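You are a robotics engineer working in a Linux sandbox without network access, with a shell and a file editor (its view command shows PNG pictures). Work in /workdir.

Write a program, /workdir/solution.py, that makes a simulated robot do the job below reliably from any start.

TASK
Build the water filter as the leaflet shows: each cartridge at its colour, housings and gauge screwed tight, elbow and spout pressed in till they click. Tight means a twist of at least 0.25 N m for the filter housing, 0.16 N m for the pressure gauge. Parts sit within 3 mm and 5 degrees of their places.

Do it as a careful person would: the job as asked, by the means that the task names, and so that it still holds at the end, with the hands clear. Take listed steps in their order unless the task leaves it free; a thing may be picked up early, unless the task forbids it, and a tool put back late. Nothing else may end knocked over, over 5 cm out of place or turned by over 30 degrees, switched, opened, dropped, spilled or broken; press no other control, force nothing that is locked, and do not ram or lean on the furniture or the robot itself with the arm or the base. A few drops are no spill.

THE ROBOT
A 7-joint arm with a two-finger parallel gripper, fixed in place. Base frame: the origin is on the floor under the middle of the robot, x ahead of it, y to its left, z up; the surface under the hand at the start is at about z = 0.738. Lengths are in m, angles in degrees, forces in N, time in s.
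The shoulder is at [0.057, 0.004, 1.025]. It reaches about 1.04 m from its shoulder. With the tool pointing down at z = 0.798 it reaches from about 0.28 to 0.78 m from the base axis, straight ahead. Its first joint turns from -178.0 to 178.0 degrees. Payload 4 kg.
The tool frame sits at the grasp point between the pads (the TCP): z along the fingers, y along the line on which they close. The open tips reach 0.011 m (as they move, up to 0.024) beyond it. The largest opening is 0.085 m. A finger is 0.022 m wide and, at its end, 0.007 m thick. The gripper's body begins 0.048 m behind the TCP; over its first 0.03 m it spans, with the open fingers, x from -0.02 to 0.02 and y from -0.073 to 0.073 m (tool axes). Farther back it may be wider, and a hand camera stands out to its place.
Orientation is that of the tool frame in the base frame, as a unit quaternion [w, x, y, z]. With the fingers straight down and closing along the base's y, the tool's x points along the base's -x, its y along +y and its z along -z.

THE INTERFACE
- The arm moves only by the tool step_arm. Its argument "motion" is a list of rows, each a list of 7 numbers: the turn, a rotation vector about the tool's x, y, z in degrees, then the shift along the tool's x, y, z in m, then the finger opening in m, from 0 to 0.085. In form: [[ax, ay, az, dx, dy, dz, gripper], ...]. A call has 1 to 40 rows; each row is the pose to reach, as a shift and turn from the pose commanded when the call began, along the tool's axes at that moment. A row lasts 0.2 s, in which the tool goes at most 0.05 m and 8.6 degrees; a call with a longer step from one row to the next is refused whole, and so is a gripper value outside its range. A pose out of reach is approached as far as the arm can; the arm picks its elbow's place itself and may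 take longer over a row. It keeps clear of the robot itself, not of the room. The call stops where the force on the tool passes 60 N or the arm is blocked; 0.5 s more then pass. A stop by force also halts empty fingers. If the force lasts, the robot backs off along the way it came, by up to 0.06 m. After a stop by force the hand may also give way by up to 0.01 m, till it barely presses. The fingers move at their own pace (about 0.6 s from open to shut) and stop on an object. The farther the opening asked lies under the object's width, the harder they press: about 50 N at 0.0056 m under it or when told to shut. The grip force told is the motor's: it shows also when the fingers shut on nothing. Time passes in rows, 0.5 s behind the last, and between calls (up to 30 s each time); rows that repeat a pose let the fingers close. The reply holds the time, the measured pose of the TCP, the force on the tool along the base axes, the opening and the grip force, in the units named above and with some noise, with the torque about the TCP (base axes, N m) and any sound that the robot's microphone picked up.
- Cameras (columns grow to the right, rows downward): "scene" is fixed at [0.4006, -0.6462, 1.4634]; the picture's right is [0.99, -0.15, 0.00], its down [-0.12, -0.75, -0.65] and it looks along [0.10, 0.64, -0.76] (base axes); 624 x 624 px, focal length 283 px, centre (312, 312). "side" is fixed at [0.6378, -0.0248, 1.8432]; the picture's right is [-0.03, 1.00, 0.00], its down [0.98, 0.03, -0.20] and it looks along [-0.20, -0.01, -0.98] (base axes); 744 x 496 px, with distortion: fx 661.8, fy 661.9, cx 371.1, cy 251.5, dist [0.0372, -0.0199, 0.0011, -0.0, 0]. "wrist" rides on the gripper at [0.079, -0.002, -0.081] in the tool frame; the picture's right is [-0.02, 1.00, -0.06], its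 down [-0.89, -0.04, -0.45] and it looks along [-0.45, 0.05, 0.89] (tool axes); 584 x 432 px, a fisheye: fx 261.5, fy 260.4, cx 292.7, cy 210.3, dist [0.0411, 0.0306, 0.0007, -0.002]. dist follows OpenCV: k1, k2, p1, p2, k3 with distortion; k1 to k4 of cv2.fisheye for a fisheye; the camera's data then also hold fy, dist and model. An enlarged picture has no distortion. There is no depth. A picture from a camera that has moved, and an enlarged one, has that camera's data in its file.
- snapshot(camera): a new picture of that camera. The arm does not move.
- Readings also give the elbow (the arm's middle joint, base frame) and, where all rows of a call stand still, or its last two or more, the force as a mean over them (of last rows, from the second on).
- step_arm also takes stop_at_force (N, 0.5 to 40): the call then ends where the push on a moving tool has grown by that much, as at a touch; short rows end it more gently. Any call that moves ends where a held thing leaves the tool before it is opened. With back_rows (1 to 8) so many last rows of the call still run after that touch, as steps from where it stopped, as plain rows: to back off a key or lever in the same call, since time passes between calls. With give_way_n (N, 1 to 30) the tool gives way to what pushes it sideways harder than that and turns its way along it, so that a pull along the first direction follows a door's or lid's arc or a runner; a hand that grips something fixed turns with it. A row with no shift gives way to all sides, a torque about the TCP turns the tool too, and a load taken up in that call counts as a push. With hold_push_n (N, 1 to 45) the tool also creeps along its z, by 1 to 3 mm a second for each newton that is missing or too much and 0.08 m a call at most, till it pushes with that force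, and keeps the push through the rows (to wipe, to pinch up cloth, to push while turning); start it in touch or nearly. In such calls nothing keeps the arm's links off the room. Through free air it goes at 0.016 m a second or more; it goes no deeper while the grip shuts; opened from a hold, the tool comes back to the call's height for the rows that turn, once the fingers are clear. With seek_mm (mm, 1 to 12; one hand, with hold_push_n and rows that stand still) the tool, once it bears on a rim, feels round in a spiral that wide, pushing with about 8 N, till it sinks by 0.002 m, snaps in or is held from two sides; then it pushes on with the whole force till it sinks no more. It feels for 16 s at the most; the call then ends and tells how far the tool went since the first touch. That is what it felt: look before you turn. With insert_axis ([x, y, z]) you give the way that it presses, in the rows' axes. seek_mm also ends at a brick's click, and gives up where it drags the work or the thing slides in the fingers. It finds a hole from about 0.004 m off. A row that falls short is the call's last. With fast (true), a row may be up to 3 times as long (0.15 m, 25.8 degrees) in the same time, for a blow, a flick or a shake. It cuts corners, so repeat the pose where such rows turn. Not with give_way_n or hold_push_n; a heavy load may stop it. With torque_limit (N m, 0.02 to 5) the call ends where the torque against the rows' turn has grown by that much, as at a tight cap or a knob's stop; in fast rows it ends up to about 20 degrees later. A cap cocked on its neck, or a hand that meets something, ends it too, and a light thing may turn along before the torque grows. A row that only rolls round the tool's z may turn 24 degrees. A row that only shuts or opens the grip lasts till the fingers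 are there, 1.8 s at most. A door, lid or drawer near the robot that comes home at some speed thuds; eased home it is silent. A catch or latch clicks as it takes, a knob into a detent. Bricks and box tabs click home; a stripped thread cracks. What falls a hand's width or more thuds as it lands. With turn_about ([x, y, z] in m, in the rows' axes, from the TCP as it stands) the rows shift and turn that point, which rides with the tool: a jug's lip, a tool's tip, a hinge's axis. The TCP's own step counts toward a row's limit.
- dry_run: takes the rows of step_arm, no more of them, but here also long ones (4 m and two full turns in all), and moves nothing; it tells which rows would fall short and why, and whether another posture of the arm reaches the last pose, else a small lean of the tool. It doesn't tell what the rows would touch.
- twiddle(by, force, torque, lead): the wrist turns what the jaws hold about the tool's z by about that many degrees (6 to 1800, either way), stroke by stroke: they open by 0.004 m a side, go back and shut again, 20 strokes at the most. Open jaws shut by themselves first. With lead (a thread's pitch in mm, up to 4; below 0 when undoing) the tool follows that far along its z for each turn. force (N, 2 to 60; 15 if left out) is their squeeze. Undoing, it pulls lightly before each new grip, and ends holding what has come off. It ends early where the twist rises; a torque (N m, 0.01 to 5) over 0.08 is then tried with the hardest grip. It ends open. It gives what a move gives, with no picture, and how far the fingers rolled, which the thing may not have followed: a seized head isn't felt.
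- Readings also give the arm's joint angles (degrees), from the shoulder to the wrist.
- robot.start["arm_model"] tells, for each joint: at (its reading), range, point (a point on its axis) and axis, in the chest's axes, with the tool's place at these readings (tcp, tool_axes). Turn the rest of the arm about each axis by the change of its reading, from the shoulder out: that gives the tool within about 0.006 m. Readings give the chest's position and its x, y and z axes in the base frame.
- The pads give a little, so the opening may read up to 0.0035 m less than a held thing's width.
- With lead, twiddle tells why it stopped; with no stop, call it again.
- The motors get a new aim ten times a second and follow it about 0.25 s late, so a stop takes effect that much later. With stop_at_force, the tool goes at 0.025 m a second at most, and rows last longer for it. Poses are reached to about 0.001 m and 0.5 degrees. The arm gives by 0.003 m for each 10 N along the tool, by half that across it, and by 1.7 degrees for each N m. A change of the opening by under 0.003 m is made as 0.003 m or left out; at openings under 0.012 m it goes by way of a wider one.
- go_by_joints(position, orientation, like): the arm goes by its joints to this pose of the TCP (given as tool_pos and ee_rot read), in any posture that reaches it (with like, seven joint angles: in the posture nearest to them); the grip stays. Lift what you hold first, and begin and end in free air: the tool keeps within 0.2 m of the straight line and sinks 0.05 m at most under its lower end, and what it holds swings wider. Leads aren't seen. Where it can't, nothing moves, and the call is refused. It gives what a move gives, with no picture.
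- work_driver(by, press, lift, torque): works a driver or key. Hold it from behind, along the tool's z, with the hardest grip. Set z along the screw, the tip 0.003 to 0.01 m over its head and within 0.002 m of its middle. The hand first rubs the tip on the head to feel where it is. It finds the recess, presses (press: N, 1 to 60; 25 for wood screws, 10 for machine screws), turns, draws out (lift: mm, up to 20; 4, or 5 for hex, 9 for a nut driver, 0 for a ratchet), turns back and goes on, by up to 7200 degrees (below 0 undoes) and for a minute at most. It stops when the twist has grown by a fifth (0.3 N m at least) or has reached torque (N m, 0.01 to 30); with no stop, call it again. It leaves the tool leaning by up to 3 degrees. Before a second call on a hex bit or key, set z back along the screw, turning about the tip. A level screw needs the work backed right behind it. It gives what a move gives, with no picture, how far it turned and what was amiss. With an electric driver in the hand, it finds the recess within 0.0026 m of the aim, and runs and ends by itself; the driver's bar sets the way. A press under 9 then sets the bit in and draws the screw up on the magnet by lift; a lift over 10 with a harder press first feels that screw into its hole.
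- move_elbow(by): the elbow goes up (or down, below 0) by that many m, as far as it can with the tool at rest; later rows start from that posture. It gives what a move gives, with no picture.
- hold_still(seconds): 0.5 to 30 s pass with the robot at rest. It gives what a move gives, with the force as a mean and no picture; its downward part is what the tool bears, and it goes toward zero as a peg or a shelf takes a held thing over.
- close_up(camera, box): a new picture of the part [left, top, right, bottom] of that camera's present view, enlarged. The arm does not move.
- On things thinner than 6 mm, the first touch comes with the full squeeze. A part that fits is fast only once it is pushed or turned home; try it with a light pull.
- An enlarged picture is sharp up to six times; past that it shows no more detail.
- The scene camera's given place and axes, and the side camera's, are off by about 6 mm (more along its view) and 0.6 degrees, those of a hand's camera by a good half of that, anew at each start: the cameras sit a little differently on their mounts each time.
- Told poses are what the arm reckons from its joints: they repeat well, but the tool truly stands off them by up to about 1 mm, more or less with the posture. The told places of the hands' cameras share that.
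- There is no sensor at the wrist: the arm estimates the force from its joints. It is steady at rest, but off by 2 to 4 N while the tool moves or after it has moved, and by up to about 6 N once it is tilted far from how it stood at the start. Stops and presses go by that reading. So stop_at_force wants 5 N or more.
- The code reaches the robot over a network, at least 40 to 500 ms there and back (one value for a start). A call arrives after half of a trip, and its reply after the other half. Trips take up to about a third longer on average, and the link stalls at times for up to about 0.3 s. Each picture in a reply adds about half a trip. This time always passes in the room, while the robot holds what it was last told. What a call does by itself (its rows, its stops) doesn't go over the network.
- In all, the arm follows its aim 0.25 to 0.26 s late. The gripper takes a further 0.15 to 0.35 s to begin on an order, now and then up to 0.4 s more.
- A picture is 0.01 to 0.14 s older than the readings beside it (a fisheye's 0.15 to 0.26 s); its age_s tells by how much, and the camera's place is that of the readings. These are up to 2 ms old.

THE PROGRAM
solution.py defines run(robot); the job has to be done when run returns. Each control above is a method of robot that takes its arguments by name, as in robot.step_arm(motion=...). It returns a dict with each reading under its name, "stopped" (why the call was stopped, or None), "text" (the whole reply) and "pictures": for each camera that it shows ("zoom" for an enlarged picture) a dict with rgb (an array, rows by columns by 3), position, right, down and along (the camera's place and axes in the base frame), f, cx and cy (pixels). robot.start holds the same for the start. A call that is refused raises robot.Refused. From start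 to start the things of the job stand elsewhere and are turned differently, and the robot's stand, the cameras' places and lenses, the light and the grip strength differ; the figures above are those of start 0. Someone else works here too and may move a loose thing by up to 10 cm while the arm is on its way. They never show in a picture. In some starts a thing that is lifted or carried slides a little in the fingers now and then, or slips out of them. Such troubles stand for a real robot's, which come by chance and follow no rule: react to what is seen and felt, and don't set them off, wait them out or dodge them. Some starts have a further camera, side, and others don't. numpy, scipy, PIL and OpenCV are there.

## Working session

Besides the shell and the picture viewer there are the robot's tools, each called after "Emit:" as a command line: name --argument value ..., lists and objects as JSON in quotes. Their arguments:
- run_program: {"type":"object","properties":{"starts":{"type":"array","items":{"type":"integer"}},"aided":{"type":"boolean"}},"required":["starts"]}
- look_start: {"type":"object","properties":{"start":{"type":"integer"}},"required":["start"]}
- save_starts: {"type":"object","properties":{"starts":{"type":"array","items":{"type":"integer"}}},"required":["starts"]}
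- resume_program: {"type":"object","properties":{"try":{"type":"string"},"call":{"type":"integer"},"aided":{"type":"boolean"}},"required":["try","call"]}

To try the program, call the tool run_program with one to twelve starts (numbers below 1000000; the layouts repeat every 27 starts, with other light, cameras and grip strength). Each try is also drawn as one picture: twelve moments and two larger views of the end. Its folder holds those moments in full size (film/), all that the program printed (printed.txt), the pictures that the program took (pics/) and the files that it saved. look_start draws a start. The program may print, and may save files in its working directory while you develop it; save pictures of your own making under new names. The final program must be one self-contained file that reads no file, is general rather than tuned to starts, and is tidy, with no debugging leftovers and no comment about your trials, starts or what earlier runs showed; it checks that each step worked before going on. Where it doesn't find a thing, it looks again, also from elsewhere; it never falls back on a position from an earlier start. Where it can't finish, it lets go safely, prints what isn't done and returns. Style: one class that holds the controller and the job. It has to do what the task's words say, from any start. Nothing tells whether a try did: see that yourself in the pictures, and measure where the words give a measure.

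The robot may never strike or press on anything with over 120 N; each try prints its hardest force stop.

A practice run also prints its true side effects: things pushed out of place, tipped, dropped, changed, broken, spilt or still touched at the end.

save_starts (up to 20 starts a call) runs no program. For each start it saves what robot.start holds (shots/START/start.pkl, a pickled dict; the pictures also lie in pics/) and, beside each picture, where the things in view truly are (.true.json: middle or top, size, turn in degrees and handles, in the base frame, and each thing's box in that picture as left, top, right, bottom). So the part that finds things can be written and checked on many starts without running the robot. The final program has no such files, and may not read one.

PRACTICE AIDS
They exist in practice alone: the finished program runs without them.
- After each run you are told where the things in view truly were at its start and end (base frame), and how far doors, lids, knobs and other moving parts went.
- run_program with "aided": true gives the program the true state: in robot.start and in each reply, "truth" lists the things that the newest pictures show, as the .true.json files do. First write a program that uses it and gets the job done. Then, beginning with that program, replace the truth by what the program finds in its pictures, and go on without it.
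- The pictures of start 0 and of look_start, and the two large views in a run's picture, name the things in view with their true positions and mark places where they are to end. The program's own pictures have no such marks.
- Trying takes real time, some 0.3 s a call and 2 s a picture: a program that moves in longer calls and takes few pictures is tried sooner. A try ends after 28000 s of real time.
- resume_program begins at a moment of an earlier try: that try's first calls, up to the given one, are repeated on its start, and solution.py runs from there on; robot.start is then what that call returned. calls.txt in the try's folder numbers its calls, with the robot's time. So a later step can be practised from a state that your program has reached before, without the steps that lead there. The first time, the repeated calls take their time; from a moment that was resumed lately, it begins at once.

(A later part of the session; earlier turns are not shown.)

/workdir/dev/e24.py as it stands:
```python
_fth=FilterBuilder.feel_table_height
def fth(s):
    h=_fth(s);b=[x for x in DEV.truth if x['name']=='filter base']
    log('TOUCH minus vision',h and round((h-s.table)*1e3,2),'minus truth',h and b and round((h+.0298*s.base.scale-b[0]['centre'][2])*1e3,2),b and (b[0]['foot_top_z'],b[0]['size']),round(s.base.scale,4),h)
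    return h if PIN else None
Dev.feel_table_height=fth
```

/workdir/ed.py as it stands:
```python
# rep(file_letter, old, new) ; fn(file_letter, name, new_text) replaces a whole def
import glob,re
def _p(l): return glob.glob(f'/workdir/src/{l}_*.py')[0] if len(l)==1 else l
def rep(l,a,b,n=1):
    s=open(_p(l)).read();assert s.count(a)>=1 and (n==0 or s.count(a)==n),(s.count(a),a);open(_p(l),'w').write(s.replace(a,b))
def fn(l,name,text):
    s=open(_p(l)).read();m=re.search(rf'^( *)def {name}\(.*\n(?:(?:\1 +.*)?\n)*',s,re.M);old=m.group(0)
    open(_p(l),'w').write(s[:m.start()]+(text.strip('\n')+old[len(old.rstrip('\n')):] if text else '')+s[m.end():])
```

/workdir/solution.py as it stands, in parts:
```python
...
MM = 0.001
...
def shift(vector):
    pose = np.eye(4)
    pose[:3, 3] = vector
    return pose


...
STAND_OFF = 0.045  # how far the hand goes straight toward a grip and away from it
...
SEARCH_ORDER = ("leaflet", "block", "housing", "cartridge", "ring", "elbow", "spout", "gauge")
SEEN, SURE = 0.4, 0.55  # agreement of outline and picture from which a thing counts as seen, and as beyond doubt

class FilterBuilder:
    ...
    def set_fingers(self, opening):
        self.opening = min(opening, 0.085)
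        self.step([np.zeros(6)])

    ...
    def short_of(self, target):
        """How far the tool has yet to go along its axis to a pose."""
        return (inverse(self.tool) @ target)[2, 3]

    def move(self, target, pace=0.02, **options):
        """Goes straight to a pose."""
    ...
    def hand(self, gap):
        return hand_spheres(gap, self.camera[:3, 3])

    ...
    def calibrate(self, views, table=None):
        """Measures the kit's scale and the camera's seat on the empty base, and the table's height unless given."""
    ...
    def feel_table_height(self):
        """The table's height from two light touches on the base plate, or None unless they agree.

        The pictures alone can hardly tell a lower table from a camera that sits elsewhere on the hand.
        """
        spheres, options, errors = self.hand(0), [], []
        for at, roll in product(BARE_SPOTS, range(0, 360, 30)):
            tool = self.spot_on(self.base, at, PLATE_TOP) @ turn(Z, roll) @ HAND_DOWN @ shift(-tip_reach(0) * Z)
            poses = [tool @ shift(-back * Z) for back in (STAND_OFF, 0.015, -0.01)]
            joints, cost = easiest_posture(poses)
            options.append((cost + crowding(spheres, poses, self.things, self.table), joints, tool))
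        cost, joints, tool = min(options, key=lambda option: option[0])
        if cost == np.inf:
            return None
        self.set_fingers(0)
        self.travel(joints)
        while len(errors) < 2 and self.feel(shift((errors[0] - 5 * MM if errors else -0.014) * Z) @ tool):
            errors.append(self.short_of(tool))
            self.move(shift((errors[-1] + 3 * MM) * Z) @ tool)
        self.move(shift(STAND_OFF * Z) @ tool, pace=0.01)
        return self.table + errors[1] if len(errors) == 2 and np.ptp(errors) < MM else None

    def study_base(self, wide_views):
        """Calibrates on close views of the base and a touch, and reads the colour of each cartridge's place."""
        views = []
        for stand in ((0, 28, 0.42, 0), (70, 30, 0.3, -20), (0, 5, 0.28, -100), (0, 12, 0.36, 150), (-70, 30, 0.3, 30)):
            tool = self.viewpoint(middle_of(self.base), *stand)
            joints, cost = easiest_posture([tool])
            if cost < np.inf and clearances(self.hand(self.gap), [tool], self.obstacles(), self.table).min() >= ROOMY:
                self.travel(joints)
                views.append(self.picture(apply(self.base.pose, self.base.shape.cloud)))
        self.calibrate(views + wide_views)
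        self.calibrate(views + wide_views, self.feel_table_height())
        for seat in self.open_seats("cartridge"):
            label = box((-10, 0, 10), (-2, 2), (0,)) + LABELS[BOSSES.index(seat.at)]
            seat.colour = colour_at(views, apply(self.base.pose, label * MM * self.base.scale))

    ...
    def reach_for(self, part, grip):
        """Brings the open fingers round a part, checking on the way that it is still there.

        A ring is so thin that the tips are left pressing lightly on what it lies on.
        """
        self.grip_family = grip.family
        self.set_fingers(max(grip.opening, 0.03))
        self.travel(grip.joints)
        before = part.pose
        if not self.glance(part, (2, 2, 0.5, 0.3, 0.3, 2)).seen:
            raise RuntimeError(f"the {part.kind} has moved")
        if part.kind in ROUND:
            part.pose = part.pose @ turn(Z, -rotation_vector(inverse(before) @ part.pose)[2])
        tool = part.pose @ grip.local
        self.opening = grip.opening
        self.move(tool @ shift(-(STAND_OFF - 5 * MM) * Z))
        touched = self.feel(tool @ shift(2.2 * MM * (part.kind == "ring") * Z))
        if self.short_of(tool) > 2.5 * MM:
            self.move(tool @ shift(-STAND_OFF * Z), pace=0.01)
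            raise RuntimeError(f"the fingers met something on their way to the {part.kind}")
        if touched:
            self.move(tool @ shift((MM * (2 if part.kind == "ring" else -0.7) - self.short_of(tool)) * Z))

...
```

```bash
cd /workdir; ls shots | wc -l; ls shots | tr '\n' ' '
```

```text
81
0 1 10 1000 1001 1002 1003 1004 1005 1006 1007 1008 1009 1010 1011 1012 1013 1014 1015 1016 1017 1018 1019 1020 1021 1022 1023 1024 1025 1026 1032 1054 1055 1056 1057 1058 1059 1060 1061 1062 1063 1064 1065 1066 11 12 13 14 15 16 17 18 19 2 20 21 22 23 24 25 26 27 28 29 3 30 31 32 33 34 35 36 37 38 39 4 5 6 7 8 9 
```

```bash
cd /workdir && cat > /tmp/e.py <<'EOF'
from ed import *
rep('d','''        """The table's height from two light touches on the base plate, or None unless they agree.

        The pictures alone can hardly tell a lower table from a camera that sits elsewhere on the hand.
        """''','''        """The table's height from two light touches on the base plate, or the one seen unless they agree.

        The pictures alone can hardly tell a lower table from a camera that sits elsewhere on the hand.
        """''')
rep('d','''        if cost == np.inf:
            return None
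        self.set_fingers(0)''','''        if cost == np.inf:
            return self.table
        self.set_fingers(0)''')
rep('d','''        self.move(shift(STAND_OFF * Z) @ tool, pace=0.01)
        return self.table + errors[1] if len(errors) == 2 and np.ptp(errors) < MM else None
''','''        self.move(shift(STAND_OFF * Z) @ tool, pace=0.01)
        self.set_fingers(0.085)
        return self.table + (errors[1] - RECOIL if len(errors) == 2 and np.ptp(errors) < MM else 0)
''')
rep('d','''        self.calibrate(views + wide_views, self.feel_table_height())
''','''        felt = self.feel_table_height()
        self.calibrate(views + wide_views, np.clip(self.table, felt - 0.7 * MM, felt + 0.7 * MM))
''')
rep('d','''SEEN, SURE = 0.4''','''RECOIL = 0.8 * MM  # how far the finger tips seem to stand off a surface after a touch
SEEN, SURE = 0.4''')
rep('d','''        if self.short_of(tool) > 2.5 * MM:
''','''        if self.short_of(tool) > (2.5 + 0.4 * len(self.failed_grips)) * MM:
''')
EOF
PYTHONPATH=. python /tmp/e.py && sed -i 's/return h if PIN else None/return h if PIN else s.table/' dev/e24.py && ./mk dev 'MAXSET=3;STOP="cartridge";PIN=True' && cat dev/e24.py >> solution.py
```

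```text
(no output)
```

Emit:
run_program --starts '[1073,1065,1014,1056]' --aided true

```text
start 1073: the program ran to its end; ended at 314 s after 158 calls; force stops 0; side effects: none; picture: runs/050_start1073/film.png
truly, at the start (base frame, m): filter base middle [0.531, 0.146, 0.773], turned -116.0 degrees; sealing ring middle [0.517, 0.426, 0.76], turned 71.0 degrees; white cartridge middle [0.626, 0.472, 0.793], turned -13.0 degrees; sealing ring middle [0.599, 0.398, 0.76], turned -129.0 degrees; black cartridge middle [0.399, 0.498, 0.793], turned -92.0 degrees; sealing ring middle [0.681, 0.37, 0.76], turned 71.0 degrees; orange cartridge middle [0.379, 0.41, 0.793], turned 5.0 degrees; filter housing middle [0.424, -0.079, 0.771], turned 70.0 degrees; filter housing middle [0.562, -0.091, 0.771], turned 61.0 degrees; filter housing middle [0.7, -0.041, 0.771], turned -175.0 degrees; pressure gauge middle [0.697, -0.335, 0.762], turned -75.0 degrees; inlet elbow middle [0.523, -0.316, 0.75], turned 153.0 degrees; swan-neck spout middle [0.738, -0.23, 0.831], turned 28.0 degrees
truly, at the end (base frame, m): filter base middle [0.531, 0.146, 0.773], turned -116.0 degrees; sealing ring middle [0.563, 0.131, 0.779], turned 36.0 degrees; white cartridge middle [0.626, 0.472, 0.793], turned -13.0 degrees; sealing ring middle [0.608, 0.222, 0.779], turned -130.0 degrees; black cartridge middle [0.399, 0.498, 0.793], turned -92.0 degrees; sealing ring middle [0.519, 0.039, 0.779], turned 117.0 degrees; orange cartridge middle [0.379, 0.41, 0.793], turned 5.0 degrees; filter housing middle [0.424, -0.079, 0.771], turned 70.0 degrees; filter housing middle [0.562, -0.091, 0.771], turned 61.0 degrees; filter housing middle [0.7, -0.041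, 0.771], turned -175.0 degrees; pressure gauge middle [0.697, -0.335, 0.762], turned -75.0 degrees; inlet elbow middle [0.523, -0.316, 0.75], turned 153.0 degrees; swan-neck spout middle [0.738, -0.23, 0.831], turned 28.0 degrees; seal rest middle [0.602, 0.392, 0.75], turned -109.0 degrees; leaflet middle [0.869, 0.095, 0.875], turned -84.0 degrees; fitting block middle [0.646, -0.243, 0.756], turned -62.0 degrees
stop

start 1065: the program ran to its end; ended at 347 s after 158 calls; force stops 0; side effects: none; picture: runs/050_start1065/film.png
truly, at the start (base frame, m): filter base middle [0.452, 0.054, 0.766], turned -81.0 degrees; sealing ring middle [0.488, 0.299, 0.753], turned -90.0 degrees; white cartridge middle [0.757, 0.251, 0.788], turned -73.0 degrees; sealing ring middle [0.576, 0.294, 0.753], turned -92.0 degrees; black cartridge middle [0.477, 0.403, 0.788], turned -146.0 degrees; sealing ring middle [0.674, 0.293, 0.753], turned -96.0 degrees; orange cartridge middle [0.71, 0.389, 0.788], turned -49.0 degrees; filter housing middle [0.463, -0.196, 0.764], turned 13.0 degrees; filter housing middle [0.608, -0.125, 0.764], turned -114.0 degrees; filter housing middle [0.727, -0.065, 0.764], turned -112.0 degrees; pressure gauge middle [0.619, -0.336, 0.756], turned 10.0 degrees; inlet elbow middle [0.531, -0.375, 0.743], turned 118.0 degrees; swan-neck spout middle [0.676, -0.287, 0.828], turned 7.0 degrees; seal rest middle [0.581, 0.293, 0.743], turned -92.0 degrees
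truly, at the end (base frame, m): filter base middle [0.452, 0.054, 0.766], turned -81.0 degrees; sealing ring middle [0.473, 0.165, 0.773], turned -110.0 degrees; white cartridge middle [0.757, 0.251, 0.788], turned -73.0 degrees; sealing ring middle [0.49, 0.059, 0.773], turned -110.0 degrees; black cartridge middle [0.477, 0.403, 0.788], turned -146.0 degrees; sealing ring middle [0.506, -0.047, 0.773], turned -37.0 degrees; orange cartridge middle [0.71, 0.389, 0.788], turned -49.0 degrees; filter housing middle [0.463, -0.196, 0.764], turned 13.0 degrees; filter housing middle [0.608, -0.125, 0.764], turned -114.0 degrees; filter housing middle [0.727, -0.065, 0.764], turned -112.0 degrees; pressure gauge middle [0.619, -0.336, 0.756], turned 10.0 degrees; inlet elbow middle [0.531, -0.375, 0.743], turned 118.0 degrees; swan-neck spout middle [0.676, -0.287, 0.828], turned 7.0 degrees; fitting block middle [0.581, -0.265, 0.749], turned -83.0 degrees; seal rest middle [0.582, 0.285, 0.743], turned -92.0 degrees
stop

start 1014: the program ran to its end; ended at 329 s after 158 calls; force stops 0; side effects: none; picture: runs/050_start1014/film.png
truly, at the start (base frame, m): filter base middle [0.431, 0.207, 0.761], turned -88.0 degrees; sealing ring middle [0.396, 0.407, 0.75], turned -69.0 degrees; white cartridge middle [0.375, 0.472, 0.781], turned 16.0 degrees; sealing ring middle [0.486, 0.442, 0.75], turned 111.0 degrees; black cartridge middle [0.537, 0.535, 0.781], turned -120.0 degrees; sealing ring middle [0.574, 0.476, 0.75], turned 111.0 degrees; orange cartridge middle [0.678, 0.554, 0.781], turned 104.0 degrees; filter housing middle [0.44, -0.065, 0.76], turned 177.0 degrees; filter housing middle [0.555, -0.019, 0.76], turned -61.0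 degrees; filter housing middle [0.676, 0.148, 0.76], turned -156.0 degrees; pressure gauge middle [0.648, -0.202, 0.752], turned 149.0 degrees; inlet elbow middle [0.474, -0.172, 0.74], turned 158.0 degrees; swan-neck spout middle [0.709, -0.1, 0.816], turned 27.0 degrees
truly, at the end (base frame, m): filter base middle [0.431, 0.207, 0.761], turned -88.0 degrees; sealing ring middle [0.461, 0.302, 0.767], turned -107.0 degrees; white cartridge middle [0.375, 0.472, 0.781], turned 16.0 degrees; sealing ring middle [0.464, 0.208, 0.767], turned 85.0 degrees; black cartridge middle [0.537, 0.535, 0.781], turned -120.0 degrees; sealing ring middle [0.467, 0.113, 0.767], turned 141.0 degrees; orange cartridge middle [0.678, 0.554, 0.781], turned 104.0 degrees; filter housing middle [0.44, -0.065, 0.76], turned 177.0 degrees; filter housing middle [0.555, -0.019, 0.76], turned -61.0 degrees; filter housing middle [0.676, 0.148, 0.76], turned -156.0 degrees; pressure gauge middle [0.648, -0.202, 0.752], turned 149.0 degrees; inlet elbow middle [0.474, -0.172, 0.74], turned 158.0 degrees; swan-neck spout middle [0.709, -0.1, 0.816], turned 27.0 degrees; seal rest middle [0.492, 0.436, 0.741], turned -70.0 degrees; fitting block middle [0.625, -0.112, 0.746], turned -63.0 degrees
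stop

start 1056: the program ran to its end; ended at 334 s after 159 calls; force stops 0; side effects: none; picture: runs/050_start1056/film.png
truly, at the start (base frame, m): filter base middle [0.487, 0.219, 0.768], turned 140.0 degrees; sealing ring middle [0.357, 0.471, 0.754], turned -89.0 degrees; white cartridge middle [0.47, 0.585, 0.79], turned -81.0 degrees; sealing ring middle [0.447, 0.472, 0.754], turned 117.0 degrees; black cartridge middle [0.641, 0.568, 0.79], turned -19.0 degrees; sealing ring middle [0.531, 0.479, 0.754], turned 86.0 degrees; orange cartridge middle [0.36, 0.577, 0.79], turned 178.0 degrees; filter housing middle [0.491, -0.008, 0.766], turned 112.0 degrees; filter housing middle [0.647, 0.017, 0.766], turned 89.0 degrees; filter housing middle [0.899, 0.051, 0.766], turned 24.0 degrees; pressure gauge middle [0.598, -0.202, 0.757], turned -173.0 degrees; inlet elbow middle [0.53, -0.222, 0.744], turned 69.0 degrees; swan-neck spout middle [0.689, -0.158, 0.83], turned 6.0 degrees; fitting block middle [0.595, -0.135, 0.751], turned -84.0 degrees
truly, at the end (base frame, m): filter base middle [0.487, 0.219, 0.768], turned 140.0 degrees; sealing ring middle [0.546, 0.122, 0.775], turned -143.0 degrees; white cartridge middle [0.47, 0.585, 0.79], turned -81.0 degrees; sealing ring middle [0.464, 0.189, 0.775], turned 100.0 degrees; black cartridge middle [0.641, 0.568, 0.79], turned -19.0 degrees; sealing ring middle [0.381, 0.259, 0.775], turned 63.0 degrees; orange cartridge middle [0.36, 0.577, 0.79], turned 178.0 degrees; filter housing middle [0.491, -0.008, 0.766], turned 112.0 degrees; filter housing middle [0.647, 0.017, 0.766], turned 89.0 degrees; filter housing middle [0.899, 0.051, 0.766], turned 24.0 degrees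; pressure gauge middle [0.598, -0.202, 0.757], turned -173.0 degrees; inlet elbow middle [0.53, -0.222, 0.744], turned 69.0 degrees; swan-neck spout middle [0.689, -0.158, 0.83], turned 6.0 degrees; seal rest middle [0.455, 0.466, 0.744], turned -87.0 degrees; fitting block middle [0.595, -0.135, 0.751], turned -84.0 degrees; leaflet middle [0.842, 0.383, 0.869], turned -75.0 degrees
stop
```

```bash
cd /workdir && for s in 1073 1065 1014 1056; do echo == $s; grep -E 'TOUCH|calibrate|exam|refit|SETBACK|CONFIRM' runs/050_start$s/log.txt | sed -E 's/moved \[[^]]*\] \[[^]]*\]//' | cut -c1-150 | head -14; done; ./mk; python /tmp/lint.py; awk 'length>120' solution.py
```

```text
== 1073
  54.6 calibrate 12 0.71 s 1.021 [ 2.2  0.0 -1.6] [-1.8  2.9 -1.4] err [ 1.5 -1.0 -8.4] tilt 0.0/0 yaw -116.1/-116.0
 126.0 calibrate 16 0.72 s 1.022 [ 1.9 -1.4 -6.4] [-2.9  3.2 -2.2] err [ 2.5 -0.5 -4.4] tilt 0.0/0 yaw -116.1/-116.0
 140.9 TOUCH minus vision 3.86 minus truth -0.55 ([0.742, 0.803], [0.326, 0.153, 0.06]) 1.0219 0.741995620679416
 140.9 calibrate 16 0.60 s 1.021 [ 2.3 -0.4 -8.9] [-3.0  2.8 -2.2] err [ 2.1 -0.4 -1.3] tilt 0.1/0 yaw -116.1/-116.0
 177.9   #0 exam ring sc 0.88  err [ 2.2  0.1 -2.3] tilt 0.2/0
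 184.1   #2 refit ring sc 0.88  err [ 2.1 -0.4 -2.1] tilt 0.2/0
 197.9   #4 refit base sc 0.71  err [ 2.7 -0.6 -0.9] tilt 0.1/0 yaw -116.1/-116.0
 214.7   #6 exam ring sc 0.74  err [ 1.7 -0.4 -2.4] tilt 3.4/0
 214.7 CONFIRM ring (0, 35) {'aside': 1.4, 'above': -1.8, 'lean': 3.4, 'turn': -0.0} True
 226.2   #8 exam ring sc 0.86  err [ 3.2 -0.7 -2.3] tilt 0.3/0
 232.8   #10 refit ring sc 0.85  err [ 2.2 -0.9 -2.1] tilt 0.3/0
 247.5   #12 refit base sc 0.68  err [ 2.3 -0.4 -0.9] tilt 0.1/0 yaw -116.2/-116.0
 263.6   #14 exam ring sc 0.80  err [ 2.7 -0.8 -2.2] tilt 1.8/0
 263.6 CONFIRM ring (-100, 35) {'aside': 0.3, 'above': -1.7, 'lean': 1.8, 'turn': 0.0} True
== 1065
  61.9 calibrate 12 0.78 s 1.069 [-2.8  0.2  0.8] [ 1.9 -1.0  0.5] err [-1.3  0.1  6.8] tilt 0.1/0 yaw -80.9/-81.0
 136.4 calibrate 16 0.71 s 1.071 [-2.4 -1.3  4.2] [ 2.5 -0.8  1.1] err [-0.4 -0.3  2.2] tilt 0.1/0 yaw -81.0/-81.0
 152.3 TOUCH minus vision -1.22 minus truth 1.02 ([0.735, 0.798], [0.343, 0.161, 0.063]) 1.0711 0.7350975109897587
 152.3 calibrate 16 0.71 s 1.071 [-2.3 -1.4  4.5] [ 2.6 -0.9  1.1] err [-0.4 -0.3  1.7] tilt 0.1/0 yaw -81.0/-81.0
 190.2   #0 exam ring sc 0.81  err [-0.4 -0.4  1.3] tilt 1.5/0
 197.3   #2 refit ring sc 0.87  err [-0.0 -1.0  1.1] tilt 1.5/0
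 211.9   #4 refit base sc 0.75  err [-0.1 -0.7  1.8] tilt 0.1/0 yaw -81.0/-81.0
 231.0   #6 exam ring sc 0.67  err [-1.0 -0.5  1.6] tilt 1.3/0
 231.0 CONFIRM ring (0, 35) {'aside': 0.7, 'above': 0.2, 'lean': 1.4, 'turn': 0.0} True
 246.1   #8 exam ring sc 0.71  err [-0.6 -0.3  1.7] tilt 1.1/0
 256.2   #10 refit ring sc 0.81  err [ 0.1 -0.5  1.2] tilt 1.1/0
 270.3   #12 refit base sc 0.79  err [-0.2 -1.0  1.7] tilt 0.1/0 yaw -81.0/-81.0
 288.5   #14 exam ring sc 0.70  err [-0.3  0.1  1.3] tilt 1.5/0
 288.5 CONFIRM ring (-100, 35) {'aside': 0.6, 'above': -0.1, 'lean': 1.5, 'turn': 0.0} True
== 1014
  60.9 calibrate 12 0.77 s 0.945 [0.5 0.9 1.0] [-0.4 -0.1  2.6] err [-1.0  0.5  3.5] tilt 0.1/0 yaw -87.6/-88.0
 134.6 calibrate 16 0.74 s 0.944 [0.4 0.3 2.6] [-0.8  0.2  2.7] err [-1.2  0.5  1.8] tilt 0.1/0 yaw -87.6/-88.0
 150.2 TOUCH minus vision -0.88 minus truth 0.9 ([0.733, 0.789], [0.303, 0.142, 0.056]) 0.9442 0.7337622917897137
 150.2 calibrate 16 0.74 s 0.944 [0.3 0.2 2.8] [-0.8  0.2  2.7] err [-1.1  0.5  1.6] tilt 0.1/0 yaw -87.6/-88.0
 189.4   #0 exam ring sc 0.79  err [-1.7 -0.1  1.1] tilt 1.0/0
 195.6   #2 refit ring sc 0.86  err [-2.0 -0.0  0.9] tilt 0.9/0
 210.3   #4 refit base sc 0.78  err [-1.3  0.7  1.4] tilt 0.1/0 yaw -87.7/-88.0
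 227.6   #6 exam ring sc 0.85  err [-1.2  0.4  0.8] tilt 3.6/0
 227.6 CONFIRM ring (0, 35) {'aside': 0.4, 'above': -0.5, 'lean': 3.6, 'turn': 0.0} True
 239.8   #8 exam ring sc 0.89  err [-1.5  0.9  1.9] tilt 0.9/0
 246.6   #10 refit ring sc 0.89  err [-1.6  0.7  1.7] tilt 1.0/0
 260.4   #12 refit base sc 0.74  err [-1.4  0.6  1.7] tilt 0.1/0 yaw -87.8/-88.0
 277.4   #14 exam ring sc 0.80  err [-1.8  0.5  1.3] tilt 4.7/0
 277.4 CONFIRM ring (-100, 35) {'aside': 0.6, 'above': -0.3, 'lean': 4.6, 'turn': -0.0} True
== 1056
  60.4 calibrate 12 0.78 s 1.070 [-1.3 -2.3 -4.5] [-1.1  2.6  1.7] err [-0.2  0.8  1.9] tilt 0.0/0 yaw 140.3/140.0
 133.1 calibrate 16 0.77 s 1.072 [-1.3 -5.2 -3.0] [-2.2  3.2  2.4] err [ 1.1  0.7 -1.2] tilt 0.0/0 yaw 140.2/140.0
 148.9 TOUCH minus vision 1.57 minus truth 0.35 ([0.737, 0.8], [0.343, 0.161, 0.063]) 1.072 0.7364061736813453
 148.9 calibrate 16 0.75 s 1.071 [-1.4 -5.1 -3.5] [-2.5  3.2  2.4] err [ 1.0  0.7 -0.4] tilt 0.0/0 yaw 140.2/140.0
 186.7   #0 exam ring sc 0.88  err [ 0.2  1.0 -1.3] tilt 1.0/0
 193.6   #2 refit ring sc 0.87  err [ 0.0  0.7 -1.5] tilt 1.0/0
 209.8   #4 refit base sc 0.69  err [ 1.0  0.6 -0.3] tilt 0.0/0 yaw 140.2/140.0
 229.8   #6 exam ring sc 0.83  err [ 0.2  1.0 -1.7] tilt 1.5/0
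 229.8 CONFIRM ring (0, 35) {'aside': 0.8, 'above': -1.0, 'lean': 1.5, 'turn': -0.0} True
 241.8   #8 exam ring sc 0.84  err [ 0.5  1.1 -0.8] tilt 1.4/0
 249.7   #10 refit ring sc 0.90  err [ 0.4  1.0 -0.9] tilt 1.4/0
 264.8   #12 refit base sc 0.76  err [ 1.4  0.1 -0.1] tilt 0.0/0 yaw 140.2/140.0
 283.2   #14 exam ring sc 0.77  err [ 0.4  0.7 -0.9] tilt 2.3/0
 283.2 CONFIRM ring (-100, 35) {'aside': 1.0, 'above': -0.5, 'lean': 2.2, 'turn': 0.0} True
unused ['run', '__init__']
attrs []
```

```bash
cd /workdir && ./mk && cp solution.py dev/keep/candidateF.py && diff dev/keep/candidateE.py solution.py
```

```text
98a99
> BARE_SPOTS = [(0, -35), (45, -25)]
781a783,784
> SEARCH_ORDER = ("leaflet", "block", "housing", "cartridge", "ring", "elbow", "spout", "gauge")
> RECOIL = 0.8 * MM  # how far the finger tips seem to stand off a surface after a touch
1027,1029c1030,1035
<     def calibrate(self, views):
<         """Measures the kit's scale, the table's height and the camera's seat on the empty base."""
<         self.base = fit(views, self.base, (10, 10, 10, 0.1, 0.1, 3), (12, 8, 6, 4, 2, 1.5, 1), calibrate=True)
---
>     def calibrate(self, views, table=None):
>         """Measures the kit's scale and the camera's seat on the empty base, and the table's height unless given."""
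>         if table:
>             self.base.pose[2, 3] = table
>         slack = (10, 10, 0 if table else 10, 0.1, 0.1, 3)
>         self.base = fit(views, self.base, slack, (12, 8, 6, 4, 2, 1.5, 1), calibrate=True)
1034a1041,1063
>     def feel_table_height(self):
>         """The table's height from two light touches on the base plate, or the one seen unless they agree.
> 
>         The pictures alone can hardly tell a lower table from a camera that sits elsewhere on the hand.
>         """
>         spheres, options, errors = self.hand(0), [], []
>         for at, roll in product(BARE_SPOTS, range(0, 360, 30)):
>             tool = self.spot_on(self.base, at, PLATE_TOP) @ turn(Z, roll) @ HAND_DOWN @ shift(-tip_reach(0) * Z)
>             poses = [tool @ shift(-back * Z) for back in (STAND_OFF, 0.015, -0.01)]
>             joints, cost = easiest_posture(poses)
>             options.append((cost + crowding(spheres, poses, self.things, self.table), joints, tool))
>         cost, joints, tool = min(options, key=lambda option: option[0])
>         if cost == np.inf:
>             return self.table
>         self.set_fingers(0)
>         self.travel(joints)
>         while len(errors) < 2 and self.feel(shift((errors[0] - 5 * MM if errors else -0.014) * Z) @ tool):
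>             errors.append(self.short_of(tool))
>             self.move(shift((errors[-1] + 3 * MM) * Z) @ tool)
>         self.move(shift(STAND_OFF * Z) @ tool, pace=0.01)
>         self.set_fingers(0.085)
>         return self.table + (errors[1] - RECOIL if len(errors) == 2 and np.ptp(errors) < MM else 0)
> 
1036c1065
<         """Calibrates on close views of the base and reads the colour of each cartridge's place."""
---
>         """Calibrates on close views of the base and a touch, and reads the colour of each cartridge's place."""
1044a1074,1075
>         felt = self.feel_table_height()
>         self.calibrate(views + wide_views, np.clip(self.table, felt - 0.7 * MM, felt + 0.7 * MM))
1063c1094,1095
<             self.take_stock(views, ("leaflet",))
---
>             self.take_stock(views)
>             self.table_area = None
1065c1097,1098
<         self.take_stock(views, ("leaflet", "block", "housing", "cartridge", "ring", "elbow", "spout", "gauge"))
---
>             self.things = []
>         self.take_stock(views)
1067c1100
<         if self.surveys == 1 and any(seen.count(kind) < PARTS.get(kind, 1) for kind in ("leaflet", "block", *PARTS)):
---
>         if self.surveys == 1 and any(seen.count(kind) < PARTS.get(kind, 1) for kind in SEARCH_ORDER):
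1076c1109
<     def take_stock(self, views, kinds):
---
>     def take_stock(self, views):
1080c1113
<         for kind in kinds:
---
>         for kind in SEARCH_ORDER:
1451c1484
<         if self.short_of(tool) > 2.5 * MM:
---
>         if self.short_of(tool) > (2.5 + 0.4 * len(self.failed_grips)) * MM:
```

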